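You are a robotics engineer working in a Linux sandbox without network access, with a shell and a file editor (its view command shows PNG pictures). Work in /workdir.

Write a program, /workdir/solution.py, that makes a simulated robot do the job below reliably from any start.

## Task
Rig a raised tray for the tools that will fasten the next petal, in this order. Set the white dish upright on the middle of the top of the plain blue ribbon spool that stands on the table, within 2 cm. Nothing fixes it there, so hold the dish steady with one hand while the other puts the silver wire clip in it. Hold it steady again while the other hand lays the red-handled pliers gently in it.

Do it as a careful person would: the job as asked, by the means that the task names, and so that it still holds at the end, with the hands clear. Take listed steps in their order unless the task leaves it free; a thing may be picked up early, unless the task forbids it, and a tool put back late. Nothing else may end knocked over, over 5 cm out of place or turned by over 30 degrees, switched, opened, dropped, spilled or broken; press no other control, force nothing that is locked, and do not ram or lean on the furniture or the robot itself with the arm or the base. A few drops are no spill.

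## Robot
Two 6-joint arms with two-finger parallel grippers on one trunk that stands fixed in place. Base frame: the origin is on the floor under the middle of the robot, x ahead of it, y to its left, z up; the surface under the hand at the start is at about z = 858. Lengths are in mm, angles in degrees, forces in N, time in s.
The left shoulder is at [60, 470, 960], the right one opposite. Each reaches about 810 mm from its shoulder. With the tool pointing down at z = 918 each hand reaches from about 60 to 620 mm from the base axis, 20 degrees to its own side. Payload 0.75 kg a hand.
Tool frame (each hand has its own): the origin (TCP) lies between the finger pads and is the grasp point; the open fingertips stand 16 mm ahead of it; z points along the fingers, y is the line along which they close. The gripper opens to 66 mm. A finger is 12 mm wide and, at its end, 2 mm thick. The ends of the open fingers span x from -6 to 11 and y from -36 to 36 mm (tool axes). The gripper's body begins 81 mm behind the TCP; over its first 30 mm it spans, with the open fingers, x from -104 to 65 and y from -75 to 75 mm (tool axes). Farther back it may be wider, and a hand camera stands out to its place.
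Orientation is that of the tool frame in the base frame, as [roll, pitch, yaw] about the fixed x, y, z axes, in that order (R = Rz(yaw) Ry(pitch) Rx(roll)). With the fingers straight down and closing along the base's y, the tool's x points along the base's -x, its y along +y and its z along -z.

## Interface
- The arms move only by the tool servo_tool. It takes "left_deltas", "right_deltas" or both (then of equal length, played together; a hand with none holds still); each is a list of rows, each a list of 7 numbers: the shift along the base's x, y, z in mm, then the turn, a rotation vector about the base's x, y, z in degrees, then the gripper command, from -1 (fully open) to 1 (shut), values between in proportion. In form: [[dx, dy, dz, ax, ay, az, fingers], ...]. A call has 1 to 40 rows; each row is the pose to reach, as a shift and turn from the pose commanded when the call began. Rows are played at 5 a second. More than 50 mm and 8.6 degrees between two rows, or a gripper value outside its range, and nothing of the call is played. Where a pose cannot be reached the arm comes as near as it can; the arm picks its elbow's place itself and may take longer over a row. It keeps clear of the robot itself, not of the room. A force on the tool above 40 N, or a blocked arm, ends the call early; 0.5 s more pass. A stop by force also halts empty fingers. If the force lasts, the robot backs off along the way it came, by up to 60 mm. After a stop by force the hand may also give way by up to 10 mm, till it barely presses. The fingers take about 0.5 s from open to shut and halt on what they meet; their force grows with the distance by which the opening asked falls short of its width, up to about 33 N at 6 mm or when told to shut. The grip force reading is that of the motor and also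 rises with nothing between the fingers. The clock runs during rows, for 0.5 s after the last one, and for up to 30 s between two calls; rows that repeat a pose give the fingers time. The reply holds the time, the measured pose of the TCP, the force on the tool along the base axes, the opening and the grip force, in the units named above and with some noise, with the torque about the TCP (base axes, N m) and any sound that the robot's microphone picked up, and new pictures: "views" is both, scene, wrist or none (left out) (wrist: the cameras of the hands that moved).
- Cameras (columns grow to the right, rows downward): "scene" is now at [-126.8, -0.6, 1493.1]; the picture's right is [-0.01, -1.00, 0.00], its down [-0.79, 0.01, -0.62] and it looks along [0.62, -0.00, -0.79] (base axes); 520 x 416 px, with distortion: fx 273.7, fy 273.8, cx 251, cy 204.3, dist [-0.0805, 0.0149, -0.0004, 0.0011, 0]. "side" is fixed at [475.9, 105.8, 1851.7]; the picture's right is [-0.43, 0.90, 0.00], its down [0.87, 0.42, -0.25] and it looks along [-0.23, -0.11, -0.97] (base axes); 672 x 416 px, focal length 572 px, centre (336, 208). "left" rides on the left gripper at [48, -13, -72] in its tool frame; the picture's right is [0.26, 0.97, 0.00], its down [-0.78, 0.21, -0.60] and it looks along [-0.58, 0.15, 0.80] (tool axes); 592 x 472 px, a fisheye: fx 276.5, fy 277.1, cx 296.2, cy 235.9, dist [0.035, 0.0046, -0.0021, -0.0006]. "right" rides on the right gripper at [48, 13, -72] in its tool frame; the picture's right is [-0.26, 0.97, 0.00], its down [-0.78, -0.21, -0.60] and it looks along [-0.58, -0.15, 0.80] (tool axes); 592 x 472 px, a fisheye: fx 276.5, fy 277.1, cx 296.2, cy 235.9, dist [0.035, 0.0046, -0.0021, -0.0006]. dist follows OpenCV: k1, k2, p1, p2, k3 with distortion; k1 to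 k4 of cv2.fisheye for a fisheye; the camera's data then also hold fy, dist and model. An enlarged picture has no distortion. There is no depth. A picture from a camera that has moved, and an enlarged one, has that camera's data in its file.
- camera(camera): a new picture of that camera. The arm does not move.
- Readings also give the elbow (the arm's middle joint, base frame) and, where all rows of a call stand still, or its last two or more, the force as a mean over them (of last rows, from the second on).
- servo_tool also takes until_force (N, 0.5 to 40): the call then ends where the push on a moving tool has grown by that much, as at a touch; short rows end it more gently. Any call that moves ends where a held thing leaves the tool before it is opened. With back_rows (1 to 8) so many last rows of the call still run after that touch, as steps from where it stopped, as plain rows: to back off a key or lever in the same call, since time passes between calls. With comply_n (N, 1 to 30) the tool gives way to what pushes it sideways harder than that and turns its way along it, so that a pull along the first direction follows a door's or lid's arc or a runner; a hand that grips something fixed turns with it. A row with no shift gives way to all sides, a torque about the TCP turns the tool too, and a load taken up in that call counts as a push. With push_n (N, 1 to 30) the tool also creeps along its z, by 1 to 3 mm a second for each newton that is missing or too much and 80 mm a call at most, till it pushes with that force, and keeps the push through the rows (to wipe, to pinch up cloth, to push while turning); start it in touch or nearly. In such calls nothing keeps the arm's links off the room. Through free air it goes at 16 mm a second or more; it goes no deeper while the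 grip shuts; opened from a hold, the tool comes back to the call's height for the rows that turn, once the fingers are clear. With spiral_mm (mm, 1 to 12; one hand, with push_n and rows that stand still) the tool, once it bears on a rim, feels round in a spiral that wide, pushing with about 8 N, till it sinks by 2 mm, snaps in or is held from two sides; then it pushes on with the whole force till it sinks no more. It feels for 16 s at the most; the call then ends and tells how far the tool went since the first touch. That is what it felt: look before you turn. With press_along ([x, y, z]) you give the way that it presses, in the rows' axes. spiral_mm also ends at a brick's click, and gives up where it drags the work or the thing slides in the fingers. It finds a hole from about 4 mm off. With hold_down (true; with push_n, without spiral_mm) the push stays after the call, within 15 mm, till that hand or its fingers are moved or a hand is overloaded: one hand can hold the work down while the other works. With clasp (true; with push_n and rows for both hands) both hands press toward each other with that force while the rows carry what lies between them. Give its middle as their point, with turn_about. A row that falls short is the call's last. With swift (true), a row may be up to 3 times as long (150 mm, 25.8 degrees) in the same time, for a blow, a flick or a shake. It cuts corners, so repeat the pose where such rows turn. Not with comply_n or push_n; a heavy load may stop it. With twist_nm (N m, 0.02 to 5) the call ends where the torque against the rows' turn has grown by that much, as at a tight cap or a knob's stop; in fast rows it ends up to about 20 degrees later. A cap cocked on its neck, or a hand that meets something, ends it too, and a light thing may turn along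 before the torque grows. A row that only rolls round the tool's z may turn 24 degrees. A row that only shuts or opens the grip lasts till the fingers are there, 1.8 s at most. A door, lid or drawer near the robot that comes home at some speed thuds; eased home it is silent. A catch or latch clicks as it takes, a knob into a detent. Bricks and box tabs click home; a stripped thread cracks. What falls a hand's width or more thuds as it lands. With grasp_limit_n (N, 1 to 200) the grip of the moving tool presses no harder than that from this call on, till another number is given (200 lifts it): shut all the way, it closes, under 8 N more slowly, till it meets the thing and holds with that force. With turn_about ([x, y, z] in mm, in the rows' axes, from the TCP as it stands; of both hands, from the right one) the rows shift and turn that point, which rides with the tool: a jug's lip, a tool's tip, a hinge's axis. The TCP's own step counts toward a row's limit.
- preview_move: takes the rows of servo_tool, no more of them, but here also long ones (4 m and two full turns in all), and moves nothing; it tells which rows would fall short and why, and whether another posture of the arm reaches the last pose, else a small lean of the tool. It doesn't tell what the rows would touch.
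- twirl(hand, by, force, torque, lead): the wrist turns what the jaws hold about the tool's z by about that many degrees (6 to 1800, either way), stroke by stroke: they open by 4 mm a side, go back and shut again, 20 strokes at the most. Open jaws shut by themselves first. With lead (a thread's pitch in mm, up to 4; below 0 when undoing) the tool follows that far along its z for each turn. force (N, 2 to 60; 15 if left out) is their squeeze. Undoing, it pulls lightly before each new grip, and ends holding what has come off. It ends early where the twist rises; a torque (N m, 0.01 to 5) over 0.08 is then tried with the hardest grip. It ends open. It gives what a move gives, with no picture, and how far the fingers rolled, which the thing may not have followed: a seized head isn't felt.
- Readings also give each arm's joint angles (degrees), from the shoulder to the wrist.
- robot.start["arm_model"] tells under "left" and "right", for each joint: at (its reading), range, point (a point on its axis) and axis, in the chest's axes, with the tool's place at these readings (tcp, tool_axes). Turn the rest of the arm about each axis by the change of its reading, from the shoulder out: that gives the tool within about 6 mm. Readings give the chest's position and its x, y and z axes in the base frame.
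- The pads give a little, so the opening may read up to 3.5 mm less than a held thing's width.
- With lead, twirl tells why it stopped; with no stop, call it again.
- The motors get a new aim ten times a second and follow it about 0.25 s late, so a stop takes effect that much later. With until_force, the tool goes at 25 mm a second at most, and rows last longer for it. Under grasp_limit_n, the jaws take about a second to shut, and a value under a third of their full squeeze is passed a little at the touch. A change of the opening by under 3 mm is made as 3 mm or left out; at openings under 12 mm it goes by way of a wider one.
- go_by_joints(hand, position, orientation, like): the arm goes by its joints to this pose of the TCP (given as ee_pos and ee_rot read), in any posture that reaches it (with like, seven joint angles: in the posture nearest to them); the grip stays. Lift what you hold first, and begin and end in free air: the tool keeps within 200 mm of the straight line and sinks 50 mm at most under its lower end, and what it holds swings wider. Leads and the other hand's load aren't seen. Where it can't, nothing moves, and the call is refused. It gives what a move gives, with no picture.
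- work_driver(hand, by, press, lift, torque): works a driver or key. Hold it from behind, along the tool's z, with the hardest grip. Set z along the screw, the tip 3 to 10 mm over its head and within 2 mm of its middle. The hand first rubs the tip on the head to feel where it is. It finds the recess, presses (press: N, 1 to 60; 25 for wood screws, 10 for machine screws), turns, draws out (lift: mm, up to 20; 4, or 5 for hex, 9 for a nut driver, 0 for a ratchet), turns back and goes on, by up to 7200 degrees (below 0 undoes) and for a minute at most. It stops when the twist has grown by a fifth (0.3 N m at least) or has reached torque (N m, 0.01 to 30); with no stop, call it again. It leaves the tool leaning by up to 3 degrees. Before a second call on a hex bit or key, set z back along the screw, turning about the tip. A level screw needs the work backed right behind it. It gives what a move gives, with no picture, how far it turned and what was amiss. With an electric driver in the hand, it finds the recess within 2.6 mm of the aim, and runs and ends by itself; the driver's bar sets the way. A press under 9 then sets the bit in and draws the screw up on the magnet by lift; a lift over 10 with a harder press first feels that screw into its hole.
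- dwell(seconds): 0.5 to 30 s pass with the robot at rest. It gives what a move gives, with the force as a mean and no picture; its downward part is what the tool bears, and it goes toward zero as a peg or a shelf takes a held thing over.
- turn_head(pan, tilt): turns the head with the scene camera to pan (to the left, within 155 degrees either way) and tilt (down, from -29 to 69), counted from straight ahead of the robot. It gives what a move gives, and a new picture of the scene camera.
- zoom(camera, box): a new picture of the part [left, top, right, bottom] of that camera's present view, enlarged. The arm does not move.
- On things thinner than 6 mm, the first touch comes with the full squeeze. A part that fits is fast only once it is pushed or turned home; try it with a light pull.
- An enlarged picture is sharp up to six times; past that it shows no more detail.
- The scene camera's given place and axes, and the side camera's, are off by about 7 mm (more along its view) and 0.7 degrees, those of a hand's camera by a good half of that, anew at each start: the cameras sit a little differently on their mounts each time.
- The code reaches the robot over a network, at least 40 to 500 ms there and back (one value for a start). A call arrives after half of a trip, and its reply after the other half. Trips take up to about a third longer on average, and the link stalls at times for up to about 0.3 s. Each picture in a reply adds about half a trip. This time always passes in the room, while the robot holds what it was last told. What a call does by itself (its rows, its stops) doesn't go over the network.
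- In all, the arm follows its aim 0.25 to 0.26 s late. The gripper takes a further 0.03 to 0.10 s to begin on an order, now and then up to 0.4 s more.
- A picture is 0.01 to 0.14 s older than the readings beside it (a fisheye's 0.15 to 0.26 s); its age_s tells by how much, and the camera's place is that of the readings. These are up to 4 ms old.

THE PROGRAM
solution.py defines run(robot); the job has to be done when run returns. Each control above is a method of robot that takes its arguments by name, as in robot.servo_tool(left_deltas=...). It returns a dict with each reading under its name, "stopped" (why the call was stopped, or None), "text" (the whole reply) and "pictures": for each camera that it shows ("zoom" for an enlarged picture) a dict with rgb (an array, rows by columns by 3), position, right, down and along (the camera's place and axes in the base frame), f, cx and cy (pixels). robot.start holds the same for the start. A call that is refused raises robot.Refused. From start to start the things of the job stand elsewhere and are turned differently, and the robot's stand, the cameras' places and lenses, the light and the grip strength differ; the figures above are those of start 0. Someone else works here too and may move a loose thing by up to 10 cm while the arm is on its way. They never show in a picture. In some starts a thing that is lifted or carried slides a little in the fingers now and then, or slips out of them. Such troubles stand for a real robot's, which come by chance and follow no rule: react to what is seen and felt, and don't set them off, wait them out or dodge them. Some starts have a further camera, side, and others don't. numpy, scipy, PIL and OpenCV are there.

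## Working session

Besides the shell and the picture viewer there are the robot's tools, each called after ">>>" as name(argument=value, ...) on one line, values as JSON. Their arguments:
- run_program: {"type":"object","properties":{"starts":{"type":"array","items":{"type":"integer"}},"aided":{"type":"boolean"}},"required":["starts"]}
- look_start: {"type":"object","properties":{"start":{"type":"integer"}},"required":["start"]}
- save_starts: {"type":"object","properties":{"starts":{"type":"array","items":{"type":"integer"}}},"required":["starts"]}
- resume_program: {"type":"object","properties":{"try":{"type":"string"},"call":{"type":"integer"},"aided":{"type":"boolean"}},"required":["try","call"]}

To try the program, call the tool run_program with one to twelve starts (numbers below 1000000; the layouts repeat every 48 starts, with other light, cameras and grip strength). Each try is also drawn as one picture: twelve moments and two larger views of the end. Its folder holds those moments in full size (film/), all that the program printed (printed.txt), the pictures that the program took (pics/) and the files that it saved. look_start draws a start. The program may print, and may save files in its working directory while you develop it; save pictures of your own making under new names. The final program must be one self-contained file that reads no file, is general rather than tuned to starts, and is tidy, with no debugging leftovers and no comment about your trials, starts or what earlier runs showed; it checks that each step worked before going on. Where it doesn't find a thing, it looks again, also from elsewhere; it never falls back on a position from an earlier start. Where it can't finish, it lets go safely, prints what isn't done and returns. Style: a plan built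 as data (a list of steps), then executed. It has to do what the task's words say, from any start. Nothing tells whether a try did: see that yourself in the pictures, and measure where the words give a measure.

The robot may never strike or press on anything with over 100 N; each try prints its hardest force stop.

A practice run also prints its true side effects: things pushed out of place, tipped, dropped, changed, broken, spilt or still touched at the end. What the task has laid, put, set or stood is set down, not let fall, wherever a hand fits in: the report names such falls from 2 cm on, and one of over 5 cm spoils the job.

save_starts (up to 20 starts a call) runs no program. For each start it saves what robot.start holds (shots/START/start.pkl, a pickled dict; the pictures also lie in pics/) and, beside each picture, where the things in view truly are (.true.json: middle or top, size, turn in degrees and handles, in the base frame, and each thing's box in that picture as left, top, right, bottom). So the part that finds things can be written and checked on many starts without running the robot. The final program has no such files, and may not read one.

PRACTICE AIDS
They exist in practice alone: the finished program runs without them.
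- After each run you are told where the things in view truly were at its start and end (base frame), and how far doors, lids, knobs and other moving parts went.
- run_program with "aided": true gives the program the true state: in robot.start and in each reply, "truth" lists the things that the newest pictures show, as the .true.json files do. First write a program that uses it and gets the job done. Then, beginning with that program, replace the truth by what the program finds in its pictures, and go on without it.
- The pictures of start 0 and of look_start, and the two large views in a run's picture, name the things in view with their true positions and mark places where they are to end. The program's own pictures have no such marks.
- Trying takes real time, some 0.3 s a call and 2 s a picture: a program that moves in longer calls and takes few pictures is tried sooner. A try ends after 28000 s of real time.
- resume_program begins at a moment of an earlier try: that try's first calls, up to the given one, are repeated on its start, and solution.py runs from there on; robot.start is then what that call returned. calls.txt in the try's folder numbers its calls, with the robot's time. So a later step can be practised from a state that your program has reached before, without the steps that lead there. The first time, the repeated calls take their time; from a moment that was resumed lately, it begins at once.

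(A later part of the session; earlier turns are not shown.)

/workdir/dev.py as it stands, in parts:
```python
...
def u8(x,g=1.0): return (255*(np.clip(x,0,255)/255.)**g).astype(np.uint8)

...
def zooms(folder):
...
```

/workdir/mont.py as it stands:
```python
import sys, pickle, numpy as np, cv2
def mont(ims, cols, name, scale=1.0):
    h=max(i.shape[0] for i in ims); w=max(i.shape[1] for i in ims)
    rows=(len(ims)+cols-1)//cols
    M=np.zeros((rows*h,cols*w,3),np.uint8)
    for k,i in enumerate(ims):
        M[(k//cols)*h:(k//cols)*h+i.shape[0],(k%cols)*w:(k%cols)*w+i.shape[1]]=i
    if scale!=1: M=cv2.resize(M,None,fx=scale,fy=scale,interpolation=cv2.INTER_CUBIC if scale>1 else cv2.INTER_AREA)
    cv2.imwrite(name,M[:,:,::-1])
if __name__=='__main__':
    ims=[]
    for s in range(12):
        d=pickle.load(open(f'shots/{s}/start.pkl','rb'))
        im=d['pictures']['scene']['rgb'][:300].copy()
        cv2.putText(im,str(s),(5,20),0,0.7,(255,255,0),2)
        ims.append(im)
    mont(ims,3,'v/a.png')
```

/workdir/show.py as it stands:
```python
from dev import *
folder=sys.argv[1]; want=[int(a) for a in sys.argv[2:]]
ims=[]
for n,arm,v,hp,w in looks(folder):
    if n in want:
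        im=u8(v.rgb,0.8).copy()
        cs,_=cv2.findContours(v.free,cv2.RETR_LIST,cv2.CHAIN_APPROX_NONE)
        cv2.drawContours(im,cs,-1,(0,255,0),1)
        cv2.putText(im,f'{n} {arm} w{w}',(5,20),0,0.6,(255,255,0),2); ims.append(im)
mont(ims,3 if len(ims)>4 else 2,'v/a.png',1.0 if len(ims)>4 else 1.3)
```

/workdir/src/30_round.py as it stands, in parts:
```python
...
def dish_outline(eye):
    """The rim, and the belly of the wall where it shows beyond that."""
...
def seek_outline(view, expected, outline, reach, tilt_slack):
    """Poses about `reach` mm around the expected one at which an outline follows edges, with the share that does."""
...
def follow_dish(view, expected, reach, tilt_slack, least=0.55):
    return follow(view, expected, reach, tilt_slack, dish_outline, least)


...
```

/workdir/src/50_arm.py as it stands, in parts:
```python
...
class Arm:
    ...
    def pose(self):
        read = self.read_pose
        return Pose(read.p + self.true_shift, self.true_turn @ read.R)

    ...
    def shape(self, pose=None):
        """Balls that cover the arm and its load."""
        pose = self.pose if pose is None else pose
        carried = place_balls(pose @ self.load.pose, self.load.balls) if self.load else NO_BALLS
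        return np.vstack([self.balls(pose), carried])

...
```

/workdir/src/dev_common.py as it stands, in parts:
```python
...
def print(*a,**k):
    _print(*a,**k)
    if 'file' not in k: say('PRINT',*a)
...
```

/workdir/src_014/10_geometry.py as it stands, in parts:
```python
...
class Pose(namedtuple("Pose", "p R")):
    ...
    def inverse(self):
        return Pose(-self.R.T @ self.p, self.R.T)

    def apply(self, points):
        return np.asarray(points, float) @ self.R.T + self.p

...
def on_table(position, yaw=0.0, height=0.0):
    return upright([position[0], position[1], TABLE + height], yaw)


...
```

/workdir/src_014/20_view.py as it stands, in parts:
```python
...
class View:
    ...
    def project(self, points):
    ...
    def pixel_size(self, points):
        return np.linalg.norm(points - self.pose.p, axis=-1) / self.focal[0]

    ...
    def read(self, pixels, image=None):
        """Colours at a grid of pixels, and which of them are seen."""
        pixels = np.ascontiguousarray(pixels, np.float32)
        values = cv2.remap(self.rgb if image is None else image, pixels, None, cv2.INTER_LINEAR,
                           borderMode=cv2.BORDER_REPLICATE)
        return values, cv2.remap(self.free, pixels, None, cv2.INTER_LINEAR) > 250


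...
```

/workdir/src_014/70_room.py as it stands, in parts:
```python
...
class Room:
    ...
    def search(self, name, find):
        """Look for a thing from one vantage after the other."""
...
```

>>> run_program(starts=[16,23,15,29], aided=true)

```text
start 16: the program ran to its end; ended at 383 s after 156 calls; force stops 0; side effects: none; picture: runs/015_start16/film.png
truly, at the start (base frame, mm): sprinkle dish middle [391.0, -96.0, 875.0], turned 153.0 degrees; spare plain ribbon spool middle [427.0, 91.0, 892.0], turned -163.0 degrees; wire clip middle [255.0, 248.0, 863.0], turned 164.0 degrees; needle nose pliers middle [348.0, 325.0, 864.0], turned -108.0 degrees; pliers handle middle [313.0, 346.0, 864.0], turned to -0.0 degrees (shut 0.0, open 17.0); wire clip jaw middle [254.0, 257.0, 863.0], turned to -0.0 degrees (shut 0.0, open 30.0); right mouse button middle [644.0, 433.0, 884.0], slid to -0.0 (shut 0.0, open 1.0); left mouse button middle [647.0, 405.0, 884.0], slid to -0.0 (shut 0.0, open 1.0); blue tub lid middle [600.0, 675.0, 916.0], turned -82.0 degrees; computer mouse middle [674.0, 422.0, 878.0], turned -84.0 degrees
truly, at the end (base frame, mm): sprinkle dish middle [429.0, 79.0, 943.0], turned 116.0 degrees; spare plain ribbon spool middle [427.0, 91.0, 892.0], turned -163.0 degrees; wire clip middle [421.0, 83.0, 938.0], turned 42.0 degrees; needle nose pliers middle [432.0, 105.0, 958.0], turned -64.0 degrees; pliers handle middle [392.0, 94.0, 963.0], turned to -0.0 degrees (shut 0.0, open 17.0); wire clip jaw middle [429.0, 79.0, 938.0], turned to -0.0 degrees (shut 0.0, open 30.0); red hat mesh square middle [630.0, -544.0, 885.0], its own corners [[497.0, -505.0, 921.0], [501.0, -586.0, 936.0], [763.0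, -578.0, 939.0], [759.0, -491.0, 922.0]], 54% lying open; right mouse button middle [644.0, 433.0, 884.0], slid to -0.0 (shut 0.0, open 1.0); left mouse button middle [647.0, 405.0, 884.0], slid to -0.0 (shut 0.0, open 1.0); blue tub lid middle [600.0, 675.0, 916.0], turned -82.0 degrees
truly, parts that move: pliers handle turns from 0 (shut) to 17 (open) degrees: -0 at the start, -0 to -0 on the way, -0 at the end; wire clip jaw turns from 0 (shut) to 30 (open) degrees: -0 at the start, -0 to -0 on the way, -0 at the end; right mouse button slides from 0 (shut) to 1 (open) mm: -0 at the start, -0 to -0 on the way, -0 at the end; left mouse button slides from 0 (shut) to 1 (open) mm: -0 at the start, -0 to -0 on the way, -0 at the end; scroll wheel turns from 0 (shut) to 360 (open) degrees: 0 at the start, 0 to 0 on the way, 0 at the end
Done: the dish stands on the spool with the clip and the pliers in it.

start 23: the program ran to its end; ended at 376 s after 151 calls; force stops 0; side effects: none; picture: runs/015_start23/film.png
truly, at the start (base frame, mm): sprinkle dish middle [388.0, -267.0, 875.0], turned -167.0 degrees; spare plain ribbon spool middle [385.0, 18.0, 892.0], turned 111.0 degrees; wire clip middle [306.0, 267.0, 863.0], turned -23.0 degrees; needle nose pliers middle [420.0, 352.0, 864.0], turned -172.0 degrees; wire clip jaw middle [306.0, 259.0, 863.0], turned to -0.0 degrees (shut 0.0, open 30.0); pliers handle middle [423.0, 393.0, 864.0], turned to -0.0 degrees (shut 0.0, open 17.0); left mouse button middle [647.0, 405.0, 884.0], slid to -0.0 (shut 0.0, open 1.0); scroll wheel middle [641.0, 419.0, 881.0], turned to 0.0 degrees (shut 0.0, open 360.0); right mouse button middle [644.0, 433.0, 884.0], slid to -0.0 (shut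 0.0, open 1.0); computer mouse middle [674.0, 422.0, 878.0], turned -84.0 degrees; wooden dowel middle [715.0, 470.0, 876.0], turned 155.0 degrees
truly, at the end (base frame, mm): sprinkle dish middle [390.0, 17.0, 943.0], turned -170.0 degrees; spare plain ribbon spool middle [385.0, 18.0, 892.0], turned 111.0 degrees; wire clip middle [388.0, 20.0, 938.0], turned 44.0 degrees; needle nose pliers middle [385.0, 38.0, 958.0], turned -58.0 degrees; scroll wheel middle [641.0, 419.0, 881.0], turned to 0.0 degrees (shut 0.0, open 360.0); right mouse button middle [644.0, 433.0, 884.0], slid to -0.0 (shut 0.0, open 1.0); left mouse button middle [647.0, 405.0, 884.0], slid to -0.0 (shut 0.0, open 1.0); red hat mesh square middle [630.0, -544.0, 885.0], its own corners [[497.0, -505.0, 921.0], [501.0, -586.0, 936.0], [763.0, -578.0, 939.0], [759.0, -491.0, 922.0]], 54% lying open; pliers handle middle [347.0, 23.0, 965.0], turned to -0.0 degrees (shut 0.0, open 17.0); blue tub lid middle [600.0, 675.0, 916.0], turned -82.0 degrees
truly, parts that move: wire clip jaw turns from 0 (shut) to 30 (open) degrees: -0 at the start, -0 to -0 on the way, -0 at the end; pliers handle turns from 0 (shut) to 17 (open) degrees: -0 at the start, -0 to -0 on the way, -0 at the end; left mouse button slides from 0 (shut) to 1 (open) mm: -0 at the start, -0 to -0 on the way, -0 at the end; scroll wheel turns from 0 (shut) to 360 (open) degrees: 0 at the start, 0 to 0 on the way, 0 at the end; right mouse button slides from 0 (shut) to 1 (open) mm: -0 at the start, -0 to -0 on the way, -0 at the end
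Done: the dish stands on the spool with the clip and the pliers in it.

start 15: the program ran to its end; ended at 332 s after 146 calls; force stops 0; side effects: none; picture: runs/015_start15/film.png
truly, at the start (base frame, mm): sprinkle dish middle [303.0, -101.0, 875.0], turned 31.0 degrees; spare plain ribbon spool middle [442.0, -35.0, 893.0], turned 172.0 degrees; wire clip middle [232.0, 224.0, 863.0], turned -79.0 degrees; needle nose pliers middle [400.0, 131.0, 864.0], turned 162.0 degrees; pliers handle middle [421.0, 166.0, 864.0], turned to -0.0 degrees (shut 0.0, open 17.0); wire clip jaw middle [225.0, 219.0, 863.0], turned to -0.0 degrees (shut 0.0, open 30.0); left mouse button middle [647.0, 405.0, 884.0], slid to -0.0 (shut 0.0, open 1.0)
truly, at the end (base frame, mm): sprinkle dish middle [442.0, -37.0, 944.0], turned 30.0 degrees; spare plain ribbon spool middle [442.0, -35.0, 893.0], turned 172.0 degrees; wire clip middle [442.0, -31.0, 940.0], turned -39.0 degrees; needle nose pliers middle [466.0, -40.0, 960.0], turned -155.0 degrees; right mouse button middle [644.0, 433.0, 884.0], slid to -0.0 (shut 0.0, open 1.0); red hat mesh square middle [630.0, -544.0, 885.0], its own corners [[497.0, -505.0, 921.0], [501.0, -586.0, 936.0], [763.0, -578.0, 939.0], [759.0, -491.0, 922.0]], 54% lying open; left mouse button middle [647.0, 405.0, 884.0], slid to -0.0 (shut 0.0, open 1.0)
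truly, parts that move: pliers handle turns from 0 (shut) to 17 (open) degrees: -0 at the start, -0 to -0 on the way, -0 at the end; wire clip jaw turns from 0 (shut) to 30 (open) degrees: -0 at the start, -0 to -0 on the way, -0 at the end; left mouse button slides from 0 (shut) to 1 (open) mm: -0 at the start, -0 to -0 on the way, -0 at the end; right mouse button slides from 0 (shut) to 1 (open) mm: -0 at the start, -0 to -0 on the way, -0 at the end; scroll wheel turns from 0 (shut) to 360 (open) degrees: -0 at the start, -0 to -0 on the way, -0 at the end
Done: the dish stands on the spool with the clip and the pliers in it.

start 29: the program ran to its end; ended at 580 s after 245 calls; force stops 0; side effects: none; picture: runs/015_start29/film.png
truly, at the start (base frame, mm): sprinkle dish middle [473.0, -199.0, 875.0], turned -171.0 degrees; spare plain ribbon spool middle [490.0, -20.0, 893.0], turned -90.0 degrees; wire clip middle [410.0, 20.0, 863.0], turned -116.0 degrees; needle nose pliers middle [386.0, 241.0, 864.0], turned -54.0 degrees; pliers handle middle [348.0, 224.0, 864.0], turned to -0.0 degrees (shut 0.0, open 17.0); wire clip jaw middle [402.0, 21.0, 863.0], turned to -0.0 degrees (shut 0.0, open 30.0); left mouse button middle [697.0, 355.0, 884.0], slid to -0.0 (shut 0.0, open 1.0); scroll wheel middle [691.0, 368.0, 881.0], turned to 0.0 degrees (shut 0.0, open 360.0); right mouse button middle [694.0, 383.0, 884.0], slid to -0.0 (shut 0.0, open 1.0); computer mouse middle [724.0, 372.0, 878.0], turned -84.0 degrees
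truly, at the end (base frame, mm): sprinkle dish middle [491.0, -24.0, 944.0], turned -161.0 degrees; spare plain ribbon spool middle [490.0, -21.0, 893.0], turned -90.0 degrees; wire clip middle [488.0, -21.0, 939.0], turned -64.0 degrees; needle nose pliers middle [480.0, -8.0, 959.0], turned -45.0 degrees; pliers handle middle [446.0, -31.0, 965.0], turned to -0.0 degrees (shut 0.0, open 17.0)
truly, parts that move: pliers handle turns from 0 (shut) to 17 (open) degrees: -0 at the start, -0 to -0 on the way, -0 at the end; wire clip jaw turns from 0 (shut) to 30 (open) degrees: -0 at the start, -0 to -0 on the way, -0 at the end; left mouse button slides from 0 (shut) to 1 (open) mm: -0 at the start, -0 to -0 on the way, -0 at the end; scroll wheel turns from 0 (shut) to 360 (open) degrees: 0 at the start, 0 to 0 on the way, 0 at the end; right mouse button slides from 0 (shut) to 1 (open) mm: -0 at the start, -0 to -0 on the way, -0 at the end
Trouble: the pliers is not where it was.
Trouble: the left arm was stopped (stopped in row 7 (left hand): the held thing left the tool; the commanded pose is now the measured one).
Trouble: the pliers is not where it was.
Trouble: the dish is nowhere to be seen.
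Done: the dish stands on the spool with the clip and the pliers in it.
```

```bash
cd /workdir && python3 rep.py 015; cut -c1-180 runs/015_start29/dev.txt | grep -v "TRUE \(dish\|clip\)" | grep -v "    move" | awk '$1>=118' | head -150
```

```text
015_start15 329 s [6: off 157.0 true 154] take_dish w2.3 [48: off 1.5 true 2] take_tool clip w9.4 w5.5 [97: off 1.2 true 1] take_tool pliers w16.0 w3.9 [144: off 1.9 true 2] 
   146 PRINT Done: the dish stands on the spool with the clip and the pliers in it.
015_start16 380 s [6: off 191.1 true 190] take_dish w2.8 [46: off 6.6 true 6] take_tool clip w10.2 w4.3 [108: off 8.4 true 8] take_tool pliers w12.1 w3.4 [154: off 11.1 true 12] 
   156 PRINT Done: the dish stands on the spool with the clip and the pliers in it.
015_start23 371 s [6: off 284.1 true 285] take_dish w3.4 [49: off 4.0 true 5] take_tool clip w9.9 w2.7 [105: off 3.8 true 5] take_tool pliers w11.7 w3.2 [149: off 3.7 true 5] 
   151 PRINT Done: the dish stands on the spool with the clip and the pliers in it.
015_start29 575 s [6: off 179.8 true 180] take_dish w5.5 [48: off 2.5 true 3] take_tool clip w8.9 w2.4 [96: off 2.5 true 3] take_tool pliers 
   103 PRINT Trouble: the pliers is not where it was.
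   [109: off 2.5 true 3] take_tool pliers w12.7 w2.4 
   136 STOPPED stopped in row 7 (left hand): the held thing left the tool; the commanded pose is now the measured one
   
   136 PRINT Trouble: the left arm was stopped (stopped in row 7 (left hand): the held thing left the tool; the comma
   [146: off 0.7 true 0] take_tool pliers 
   154 PRINT Trouble: the pliers is not where it was.
   [160: off 0.7 true 0] take_tool pliers w13.0 w3.4 follow_dish:None@193 
   238 PRINT Trouble: the dish is nowhere to be seen.
   [243: off 2.8 true 3] 
   245 PRINT Done: the dish stands on the spool with the clip and the pliers in it.
118   301     look left <[391.7 266.4 899.3] y-73 t145.4> w 34.1
118   301       match (<[415.3 226.2 864.5] y-36 t0.0>, 0.38)
118   301     fit_pliers = (<[414.7 222.7 859. ] y-39 t0.0>, 0.95) 
118   301     sight <[414.7 222.7 864.5] y-39 t0.0> shift [ 11.4  -3.2 -10.1] miss [  2.8   3.2 -33.4   0.1  -0.5   1.7]
122   312     feel left lim 28.0 drift [-0.2  0.1] 0.0/5 8.6/6 16.8/6 17.1/7
122   312     -> True
123   312     look left <[396.8 268.6 871.4] y-71 t145.1> w 33.8
123   312       match (<[417.2 222.7 864.5] y-36 t0.0>, 0.62)
123   312     fit_pliers = (<[414.2 223.  864.9] y-39 t0.0>, 0.94) 
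123   312     sight <[414.2 223.  864.5] y-39 t0.0> shift [11.4 -3.2 -5.1] miss [-0.6 -2.1  0.4 -0.2  0.   0.3]
124   316       TRUE pliers (387.0, 241.0, 864.0) -54.0 0
124   316     shut left 12.7 moved [0.1 0.1 0.5] force [2.3, -0.6, 0.0]
125   319       TRUE pliers (389.0, 242.0, 896.0) -54.0 0
126   319     look left <[398.4 268.5 905.1] y-71 t144.9> w 12.7
126   319     fit_pliers = (<[416.3 223.9 900.8] y-38 t4.1>, 0.95) 
126   319 > hold_dish
126   319 > pinch_dish right (264.00, False, 0.00)
127   321       TRUE pliers (389.0, 242.0, 897.0) -54.0 0
128   327       TRUE pliers (390.0, 241.0, 899.0) -54.0 1
129   327     look right <[ 490.5 -105.5 1019.4] y174 t157.4> w 30.0
129   327       outline (<[493.9 -40.3 923. ] y0 t0.5>, 0.91)
129   327     follow_dish = <[493.9 -40.3 923. ] y0 t0.5> 
129   327     correct right seen-true [ 0.2 -3.3 -3. ] tilt 0.5 now [  3.1 -17.9   2. ] [-0.2  3.4 -2.3]
131   330     look right <[ 488.3 -104.4  984.4] y174 t156.2> w 30.0
131   330       outline (<[494.3 -37.2 926. ] y-0 t0.2>, 0.73)
131   330       outline (<[494.2 -36.9 925.7] y-0 t0.2>, 0.72)
131   330     follow_dish = <[494.3 -37.2 926. ] y-0 t0.2> 
131   330     correct right seen-true [ 0.6 -0.2 -0. ] tilt 0.2 now [  2.5 -17.9   1.7] [ 0.1  3.4 -2.3]
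132   332       TRUE pliers (390.0, 241.0, 900.0) -54.0 1
135   340       TRUE pliers (390.0, 241.0, 901.0) -54.0 1
135   340     shut right 2.4 moved [1.2 0.7 2.3] force [-2.7, -2.8, -0.6]
135   340 > lay_tool pliers
136   342 STOPPED stopped in row 7 (left hand): the held thing left the tool; the commanded pose is now the measured one [[-0.5, 0.5, -0.2], [0.7, 0.8, 0.7]]
136   342       TRUE pliers (412.0, 228.0, 864.0) -52.0 0
136   342 PRINT Trouble: the left arm was stopped (stopped in row 7 (left hand): the held thing left the tool; the commanded pose is now the measured one).
136   342 > let_go_safely
139   351 > survey
145   366       outline (<[491.5 -35.7 926.1] y0 t1.2>, 0.99)
145   366       outline (<[478.4 -34.6 937.8] y0 t20.9>, 0.66)
145   366       outline (<[498.2 -28.5 893.8] y-0 t6.8>, 0.46)
145   366       outline (<[436.4 -47.  953.5] y-0 t9.6>, 0.34)
145   366     find_dish = <[491.5 -35.7 926.1] y0 t1.2> 
146   366       outline (<[490.3 -36.  927.1] y0 t1.2>, 0.98)
146   366       outline (<[493.2 -36.8 856.3] y0 t0.8>, 0.78)
146   366     follow_spool_under = <[493.2 -36.8 856.3] y0 t0.8> 
146   366   spool <[491.  -36.5 858. ] y0 t0.0> dish <[491.6 -36.1 926. ] y0 t0.0> off 0.7 head [ 3.7 -0.2 -3.9]
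147   366     shows_pliers_in = False 
147   366     shows_clip_in = True 
148   366     shows_pliers_in = False 
148   366 > choose_way pliers
148   366       match (<[422.5 187.5 864.5] y-42 t0.0>, 0.74)
148   366     fit_pliers = (<[421.5 187.2 864.5] y-43 t0.0>, 0.92) 
148   366     direct = Move(-2.0 left z=[0.49, -0.3, -0.82] f1 goal=<[494.8 -38.5 948.5] y-36 t20.1> [264.0, 0.0, 0.0]) 
148   366 > gauge_at_dish
151   381     look left <[ 489.1    8.8 1019.3] y-58 t151.1> w 66.0
151   381       outline (<[489.6 -38.2 925.8] y-0 t0.2>, 0.92)
151   381     follow_dish = <[489.6 -38.2 925.8] y-0 t0.2> 
151   381     correct left seen-true [-1.9 -2.1 -0.2] tilt 0.2 now [13.7 -1.3 -7.5] [4.7 2.7 1.5]
151   381 > take_tool pliers
154   389     look left <[404.7 235.8 937.1] y-75 t144.3> w 33.8
154   389       match (<[439.  207.2 864.5] y-42 t0.0>, 0.19)
154   389 PRINT Trouble: the pliers is not where it was.
154   389 > let_go_safely
154   389 > survey
159   398       outline (<[491.7 -35.7 926. ] y0 t1.2>, 0.99)
159   398       outline (<[480.1 -34.5 936.8] y0 t21.5>, 0.67)
159   398       outline (<[465.9 -23.6 923.1] y-0 t7.1>, 0.46)
159   398       outline (<[438.  -47.  952.9] y-0 t9.5>, 0.31)
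159   398     find_dish = <[491.7 -35.7 926. ] y0 t1.2> 
160   398       outline (<[490.3 -36.  927.1] y0 t1.2>, 0.98)
160   398       outline (<[494.  -36.8 855.3] y0 t0.7>, 0.78)
160   398     follow_spool_under = <[494.  -36.8 855.3] y0 t0.7> 
160   398   spool <[490.9 -36.4 858. ] y0 t0.0> dish <[491.5 -36.1 926. ] y0 t0.0> off 0.7 head [ 3.7 -0.2 -3.9]
161   398     shows_pliers_in = False 
161   398     shows_clip_in = True 
162   398     shows_pliers_in = False 
162   398 > choose_way pliers
162   398       match (<[422.5 187.5 864.5] y-42 t0.0>, 0.74)
162   398     fit_pliers = (<[421.5 187.2 864.5] y-43 t0.0>, 0.92) 
162   398     direct = Move(-2.0 left z=[0.49, -0.3, -0.82] f1 goal=<[494.8 -38.5 948.5] y-36 t20.1> [264.0, 0.0, 0.0]) 
162   398 > gauge_at_dish
165   413     look left <[ 488.9   10.1 1018.9] y-58 t151.4> w 66.0
165   413       outline (<[494.3 -32.8 926.2] y0 t0.3>, 0.94)
165   413     follow_dish = <[494.3 -32.8 926.2] y0 t0.3> 
165   413     correct left seen-true [2.8 3.3 0.2] tilt 0.3 now [10.6 -4.2 -7.8] [4.5 2.5 1.5]
165   413 > take_tool pliers
168   420     look left <[405.6 236.9 938.5] y-75 t144.0> w 33.8
168   420       match (<[436.5 204.7 864.5] y-42 t0.0>, 0.24)
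168   420     fit_pliers = (<[438.2 207.8 872.6] y-39 t0.0>, 0.98) 
168   420     sight <[438.2 207.8 864.5] y-39 t0.0> shift [ 10.6  -4.2 -15.9] miss [  0.9  20.7 -59.    0.9   0.6   3.5]
170   424     look left <[418.7 252.4 899.3] y-71 t145.2> w 33.8
170   424       match (<[440.7 210.3 864.5] y-36 t0.0>, 0.42)
170   424     fit_pliers = (<[439.8 209.6 859.3] y-38 t0.0>, 0.94) 
170   424     sight <[439.8 209.6 864.5] y-38 t0.0> shift [ 10.6  -4.2 -10.7] miss [  0.2   1.8 -33.1  -0.1  -0.2   1.4]
174   434     feel left lim 28.0 drift [ 0.1 -0.5] 0.0/6 9.0/6 15.8/12 15.9/9
174   434     -> True
175   434     look left <[419.  254.4 871.4] y-70 t144.7> w 33.6
175   434       match (<[439.8 209.6 864.5] y-36 t0.0>, 0.67)
175   434     fit_pliers = (<[439.2 209.7 865.3] y-37 t0.0>, 0.95) 
175   434     sight <[439.2 209.7 864.5] y-37 t0.0> shift [10.6 -4.2 -5.6] miss [ 0.5 -0.5  0.8 -0.2  0.4  0.3]
176   438       TRUE pliers (411.0, 228.0, 865.0) -52.0 0
176   438     shut left 13.0 moved [-0.1 -0.2  0.5] force [-5.9, 0.8, -0.1]
177   441       TRUE pliers (412.0, 228.0, 894.0) -52.0 1
178   441     look left <[419.8 253.3 902.2] y-70 t145.1> w 13.0
178   441     fit_pliers = (<[438.9 209.2 897.7] y-37 t3.8>, 0.96) 
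178   441 > hold_dish
178   441 > pinch_dish right (264.00, False, 0.00)
179   443       TRUE pliers (412.0, 228.0, 895.0) -52.0 1
180   449       TRUE pliers (413.0, 228.0, 896.0) -52.0 1
181   449     look right <[ 487.7 -107.  1019.3] y174 t157.1> w 30.2
181   449       outline (<[491.1 -36.2 926.4] y0 t0.2>, 0.90)
181   449     follow_dish = <[491.1 -36.2 926.4] y0 t0.2> 
181   449     correct right seen-true [-0.4 -0.1  0.4] tilt 0.2 now [  3.1 -18.1   1. ] [ 0.3  3.5 -2.3]
182   452       TRUE pliers (413.0, 228.0, 897.0) -52.0 1
183   452     look right <[ 485.4 -101.9  985. ] y174 t156.4> w 30.2
183   452       outline (<[492.  -35.5 925.3] y0 t0.4>, 0.76)
183   452     follow_dish = <[492.  -35.5 925.3] y0 t0.4> 
183   452     correct right seen-true [ 0.5  0.6 -0.7] tilt 0.4 now [  2.5 -18.3   2.2] [-0.1  3.4 -2.3]
184   455       TRUE pliers (413.0, 228.0, 898.0) -52.0 1
186   458       TRUE pliers (414.0, 228.0, 898.0) -52.0 1
188   463       TRUE pliers (414.0, 228.0, 899.0) -52.0 1
188   463     shut right 3.4 moved [-0.1  1.6 -0.2] force [-3.2, -2.8, 0.0]
188   463 > lay_tool pliers
189   468       TRUE pliers (442.0, 109.0, 893.0) -52.0 9
190   471       TRUE pliers (449.0, 110.0, 989.0) -51.0 9
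191   475       TRUE pliers (477.0, -11.0, 999.0) -49.0 17
192   476       TRUE pliers (474.0, -11.0, 983.0) -49.0 18
193   476       TRUE pliers (474.0, -11.0, 984.0) -49.0 18
193   476     look left <[477.8   3.1 998.7] y-60 t149.5> w 13.0
193   476     fit_pliers = (<[494.8 -40.6 985.2] y-35 t17.8>, 0.94) 
193   476       outline (<[499.2 -26.4 927.3] y0 t1.3>, 0.56)
193   476     follow_dish = None 
194   479       TRUE pliers (476.0, -8.0, 982.0) -50.0 17
195   483       TRUE pliers (476.0, -5.0, 966.0) -50.0 23
196   486       TRUE pliers (477.0, -6.0, 960.0) -49.0 17
197   488       TRUE pliers (476.0, -7.0, 960.0) -49.0 16
198   491       TRUE pliers (476.0, -7.0, 960.0) -49.0 17
198   491     feel left lim 24.0 drift [0.9 1.3] 0.0/-1 8.3/5 8.5/15 8.4/-5
198   491     -> True
199   494       TRUE spool (490.0, -20.0, 893.0) -90.0 2
199   494       TRUE pliers (479.0, -6.0, 960.0) -48.0 16
200   498       TRUE pliers (479.0, -5.0, 960.0) -47.0 16
201   506 > release_dish
202   509       TRUE spool (490.0, -21.0, 893.0) -90.0 1
202   509       TRUE pliers (480.0, -8.0, 959.0) -45.0 16
203   512 > survey
208   520       outline (<[504.8 -31.  888.7] y-0 t6.8>, 0.53)
208   520       outline (<[463.4 -32.9 926.9] y-0 t8.2>, 0.37)
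208   520     find_dish = None 
208   520       outline (<[512.6 -38.5 832.7] y-0 t1.1>, 0.55)
```

View /workdir/runs/015_start29/film.png

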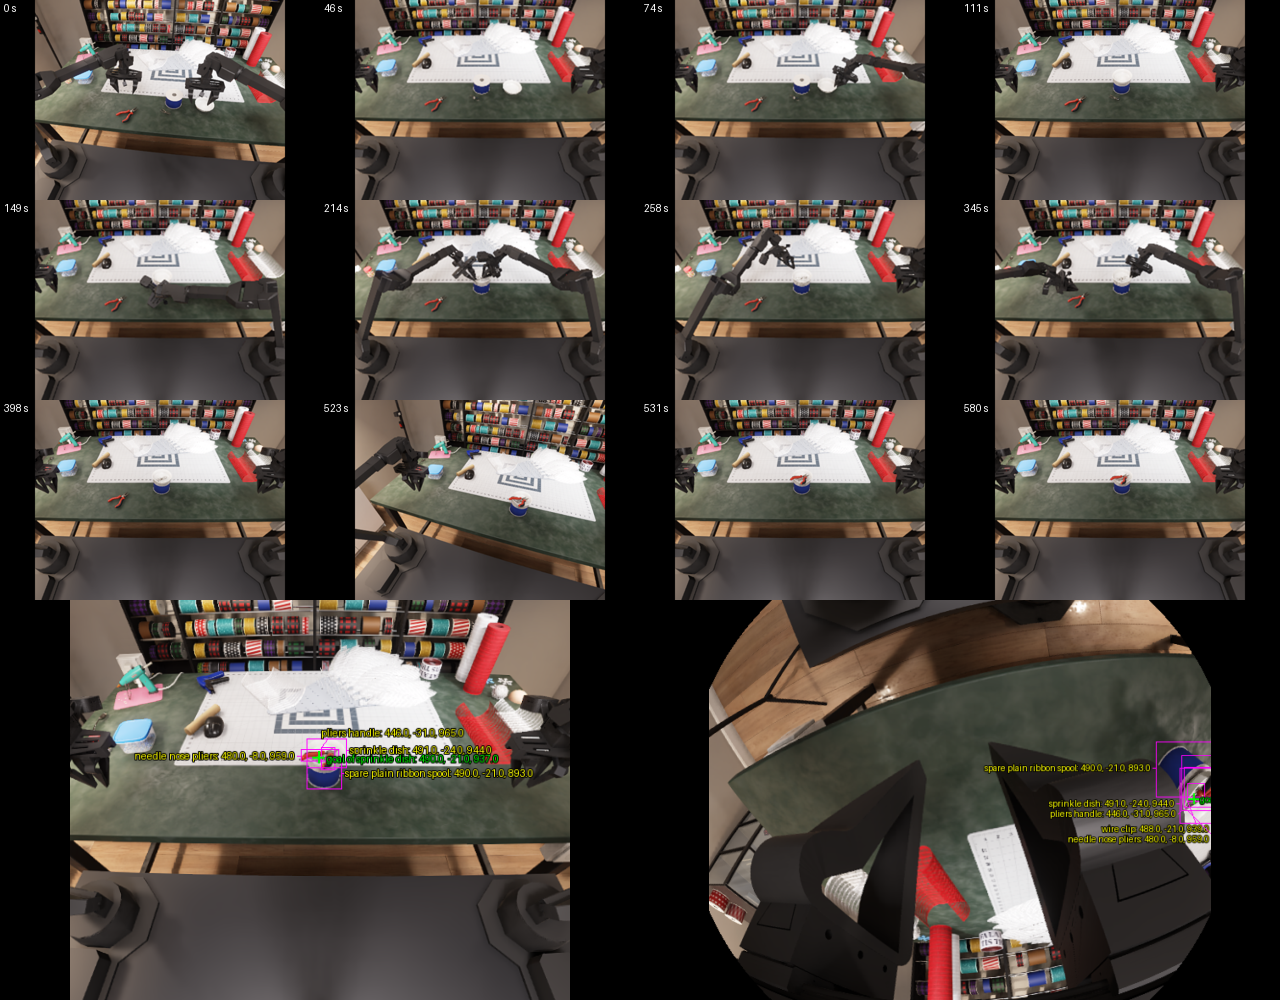

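```bash
cd /workdir && grep -E "^ *10[23] " runs/015_start29/dev.txt | cut -c1-150; grep -h "  match" runs/015*/dev.txt | grep -v "/" | sed 's/.*, //' | tr '\n' ' '; echo; grep -h "fit_pliers" runs/015*/dev.txt | sed 's/.*, //' | tr '\n' ' '; echo; grep -h "feel" runs/015*/dev.txt | cut -c1-120; cat > t12.py <<'E'
from dev import *
import re
ims=[]
for f in sys.argv[1:]:
    txt=open(f+'/dev.txt').read(); m=re.search(r'spool <\[ *(\S+) +(\S+) ',txt); Z=zooms(f)
    frame=np.array([float(m[1]),float(m[2]),892])-Z[0][2]['spool'][0]; frame[2]=0
    for n,v,T in Z:
        if v.pixel_size(np.array([400,0,930.]))>0.5 and 0: continue
        w=v.pixel_size(np.array(T['spool'][0]))*v.free.shape[1]
        if w>300: continue
        top=on_table(np.array(T['spool'][0])+frame,0,68); t=time.time()
        r=seek_outline(v,top,dish_outline,10.,2.); d=follow_dish(v,top,10.,2.)
        print(f[5:],n,'%.0f'%w,'true',np.array(T['dish'][0])-T['spool'][0],[((p.p-top.p).round(1).tolist(),round(p.tilt,1),round(s,2)) for p,s in r][:2],d is not None,'%.1f'%(time.time()-t))
        im=u8(v.rgb).copy()
        if d is not None:
            for q in v.project(d.apply(dish_outline(d.inverse().apply(v.pose.p))[::2,0])): cv2.circle(im,tuple(int(round(x)) for x in q),1,(255,0,255),-1)
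        if T['pliers'][0][2]>900: ims.append(im)
mont(ims[:12],4,'v/a.png',0.7)
E
python3 t12.py runs/015*
```

```text
102   266     move left by 267/23 to [380.6 246.  936.4] err [-1.6  2.  -0.1] 0.9 ease 47 w 34.1
103   266     look left <[379.  248.  936.3] y-76 t144.1> w 34.1
103   266       match (<[317.9 277.5 864.5] y168 t0.0>, 0.16)
103   266 PRINT Trouble: the pliers is not where it was.
103   266 > let_go_safely
103   266 > survey
0.75) 0.76) 0.50) 0.46) 0.62) 0.00) 0.78) 0.78) 0.39) 0.62) 0.62) 0.20) 0.77) 0.77) 0.77) 0.55) 0.55) 0.62) 0.15) 0.73) 0.73) 0.16) 0.73) 0.24) 0.38) 0.62) 0.74) 0.19) 0.74) 0.24) 0.42) 0.67) 0.15) 
0.92)  0.92)  0.94)  0.95)  0.95)  0.96)  0.95)  0.92)  0.92)  0.96)  0.95)  0.95)  0.94)  0.93)  0.90)  0.92)  0.90)  0.95)  0.95)  0.94)  0.95)  0.95)  0.92)  0.92)  0.92)  0.98)  0.95)  0.94)  0.95)  0.92)  0.92)  0.98)  0.94)  0.95)  0.96)  0.94)  
 40    84     feel right lim 22.0 drift [-0.1  0.2] 0.0/4 11.5/6 12.0/8
 60   135     feel left lim 28.0 drift [0.6 0.5] 0.0/6 3.7/6 7.2/8 10.0/10 10.0/7
 66   146     feel left lim 12.0 drift [ 2.6 -2.8] 0.0/-8 -0.9/6 0.6/5 0.6/9 0.6/6
 86   194     feel left lim 24.0 drift [ 0.  -0.6] 0.0/5 8.6/7 8.6/8
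110   254     feel left lim 28.0 drift [0.3 0. ] 0.0/5 9.6/5 12.6/8 12.6/7
133   302     feel left lim 24.0 drift [ 0.1 -0.9] 0.0/1 0.9/7 1.1/6
 38    80     feel right lim 22.0 drift [ 1.  -0.6] 0.0/3 11.7/5 12.5/7
 61   146     feel left lim 28.0 drift [0.9 0.2] 0.0/8 2.9/8 6.1/7 9.1/8 13.0/6 13.7/5
 69   160     feel left lim 28.0 drift [-0.1 -0.4] 0.0/8 2.5/8 6.3/8 9.0/10 9.0/8
 73   167     feel left lim 12.0 drift [ 1.7 -3.3] 0.0/-4 -0.1/8 0.4/7
 96   240     feel left lim 24.0 drift [ 0.9 -0.4] 0.0/4 5.6/8 6.0/13 6.1/9
122   302     feel left lim 28.0 drift [ 0.2 -0.6] 0.0/6 5.9/6 11.7/6 16.6/10 16.6/9
143   352     feel left lim 24.0 drift [-1.  -0.3] 0.0/-1 2.2/13 1.6/-3
 41    92     feel right lim 22.0 drift [-1.1  1. ] 0.0/3 11.9/3 16.4/9 16.4/9
 67   153     feel left lim 28.0 drift [-0.2  0.3] 0.0/5 7.6/5 14.2/5 14.4/9 14.4/7
 71   160     feel left lim 12.0 drift [ 0.4 -0.6] 0.0/-3 0.3/10 0.3/9
 93   222     feel left lim 24.0 drift [-0.8 -0.4] 0.0/2 8.5/6 10.0/7 10.1/8
118   291     feel left lim 28.0 drift [-0.2 -0.1] 0.0/5 7.3/6 8.3/5 8.3/7
138   344     feel left lim 24.0 drift [-0.1  0. ] 0.0/8 0.0/7
 40    96     feel right lim 22.0 drift [1.6 1.5] 0.0/-2 11.6/11 12.3/14 12.5/13
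 60   154     feel right lim 28.0 drift [ 0.1 -0.1] 0.0/6 8.1/12 8.0/7
 64   161     feel right lim 12.0 drift [1.8 2.7] 0.0/-3 4.2/8 4.3/7
 85   214     feel right lim 24.0 drift [0.1 0.8] 0.0/4 7.6/7 7.8/8
122   312     feel left lim 28.0 drift [-0.2  0.1] 0.0/5 8.6/6 16.8/6 17.1/7
174   434     feel left lim 28.0 drift [ 0.1 -0.5] 0.0/6 9.0/6 15.8/12 15.9/9
198   491     feel left lim 24.0 drift [0.9 1.3] 0.0/-1 8.3/5 8.5/15 8.4/-5
015_start15 12 297 true [-139.  -66.  -18.] [([-4.4, -7.3, -29.4], 3.7, 0.55), ([3.1, 5.8, -35.9], 3.6, 0.45)] False 0.5
015_start15 18 300 true [-139.  -66.  -18.] [([4.5, 6.0, -37.0], 4.0, 0.53), ([-24.5, -7.3, -10.0], 4.2, 0.48)] False 0.5
015_start15 48 223 true [ 1. -2. 51.] [([-2.4, -1.5, 1.3], 1.7, 1.0)] True 0.4
015_start15 97 226 true [ 0. -1. 51.] [([-3.8, -0.3, 0.8], 1.7, 1.0)] True 0.4
015_start15 98 229 true [ 0. -1. 51.] [([-3.0, -0.3, 0.3], 1.7, 1.0)] True 0.3
015_start15 144 223 true [ 0. -2. 51.] [([-3.6, -1.5, 1.1], 1.7, 0.92), ([-3.6, -1.5, 1.1], 1.7, 0.93)] True 0.4
015_start15 145 229 true [ 0. -2. 51.] [([-2.4, -1.5, 0.2], 1.7, 0.92)] True 0.4
015_start15 146 229 true [ 0. -2. 51.] [([-2.8, -1.4, 0.5], 1.7, 0.91)] True 0.4
015_start16 46 230 true [-2. -6. 51.] [([-3.6, -5.9, 0.2], 0.3, 0.97)] True 0.4
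015_start16 108 230 true [-1. -8. 51.] [([-2.0, -8.3, 0.1], 0.3, 0.97)] True 0.3
015_start16 109 236 true [-1. -8. 51.] [([-1.4, -8.1, -0.6], 0.3, 0.97)] True 0.4
015_start16 154 230 true [  2. -12.  51.] [([0.7, -11.6, 0.0], 0.4, 0.88), ([10.3, -10.5, -8.7], 1.2, 0.83)] True 0.4
015_start16 155 236 true [  2. -12.  51.] [([0.5, -11.7, 0.3], 0.4, 0.89), ([7.9, -10.8, -6.4], 0.9, 0.82)] True 0.4
015_start16 156 236 true [  2. -12.  51.] [([0.8, -11.7, 0.1], 0.4, 0.88), ([9.0, -10.7, -7.4], 1.1, 0.84)] True 0.4
015_start23 49 228 true [ 5.  0. 51.] [([3.7, 0.1, 0.3], 0.8, 0.97)] True 0.3
015_start23 105 231 true [ 5.  1. 51.] [([4.1, 1.6, -0.2], 0.8, 0.97)] True 0.3
015_start23 106 234 true [ 5.  1. 51.] [([3.6, 1.6, 0.3], 0.8, 0.97)] True 0.4
015_start23 149 231 true [ 5. -1. 51.] [([4.3, -0.9, -0.2], 0.8, 0.9)] True 0.3
015_start23 150 235 true [ 5. -1. 51.] [([4.0, -1.0, -0.1], 0.7, 0.89)] True 0.3
015_start23 151 235 true [ 5. -1. 51.] [([4.6, -1.0, -0.7], 0.6, 0.87)] True 0.3
015_start29 48 227 true [ 2. -2. 51.] [([-0.2, -1.0, 0.9], 1.2, 0.98)] True 0.4
015_start29 96 227 true [ 3. -1. 51.] [([-0.3, -0.1, 1.2], 1.2, 0.98)] True 0.4
015_start29 97 230 true [ 3. -1. 51.] [([0.6, 0.0, 0.6], 1.2, 0.98)] True 0.4
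015_start29 109 227 true [ 3. -1. 51.] [([-0.2, -0.1, 1.2], 1.2, 0.98)] True 0.4
015_start29 110 230 true [ 3. -1. 51.] [([0.8, 0.1, 0.4], 1.2, 0.98)] True 0.4
015_start29 146 227 true [ 0.  0. 51.] [([-2.4, 0.8, 1.2], 1.2, 0.98)] True 0.4
015_start29 147 230 true [ 0.  0. 51.] [([-0.9, 0.8, 0.1], 1.3, 0.99)] True 0.4
015_start29 148 230 true [ 0.  0. 51.] [([-1.0, 0.8, 0.2], 1.2, 0.98)] True 0.4
015_start29 160 227 true [ 0.  0. 51.] [([-2.3, 0.7, 1.1], 1.2, 0.98)] True 0.4
015_start29 161 230 true [ 0.  0. 51.] [([-1.0, 0.8, 0.2], 1.3, 0.98)] True 0.4
015_start29 162 230 true [ 0.  0. 51.] [([-0.7, 0.8, -0.1], 1.3, 1.0)] True 0.4
015_start29 243 227 true [ 1. -3. 51.] [([-1.3, -1.9, 0.4], 1.3, 0.83)] True 0.4
015_start29 244 230 true [ 1. -3. 51.] [([-0.3, -1.9, -0.2], 1.4, 0.87)] True 0.4
015_start29 245 230 true [ 1. -3. 51.] [([-1.0, -1.9, 0.3], 1.3, 0.86)] True 0.4
```

View /workdir/v/a.png

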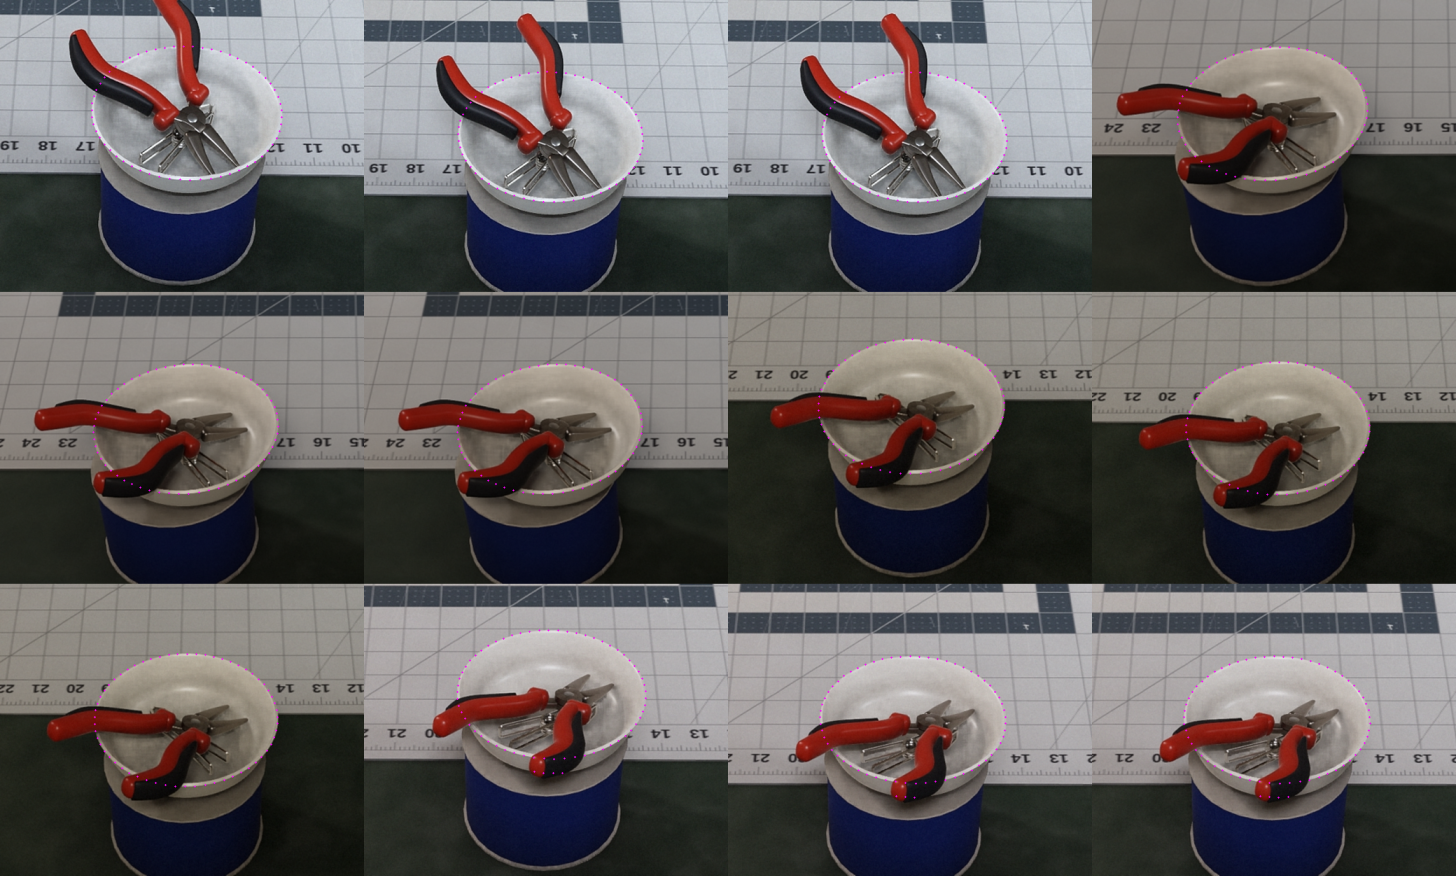

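```bash
cd /workdir && python3 show.py runs/015_start29 103 154 168 170
```

```text
(no output)
```

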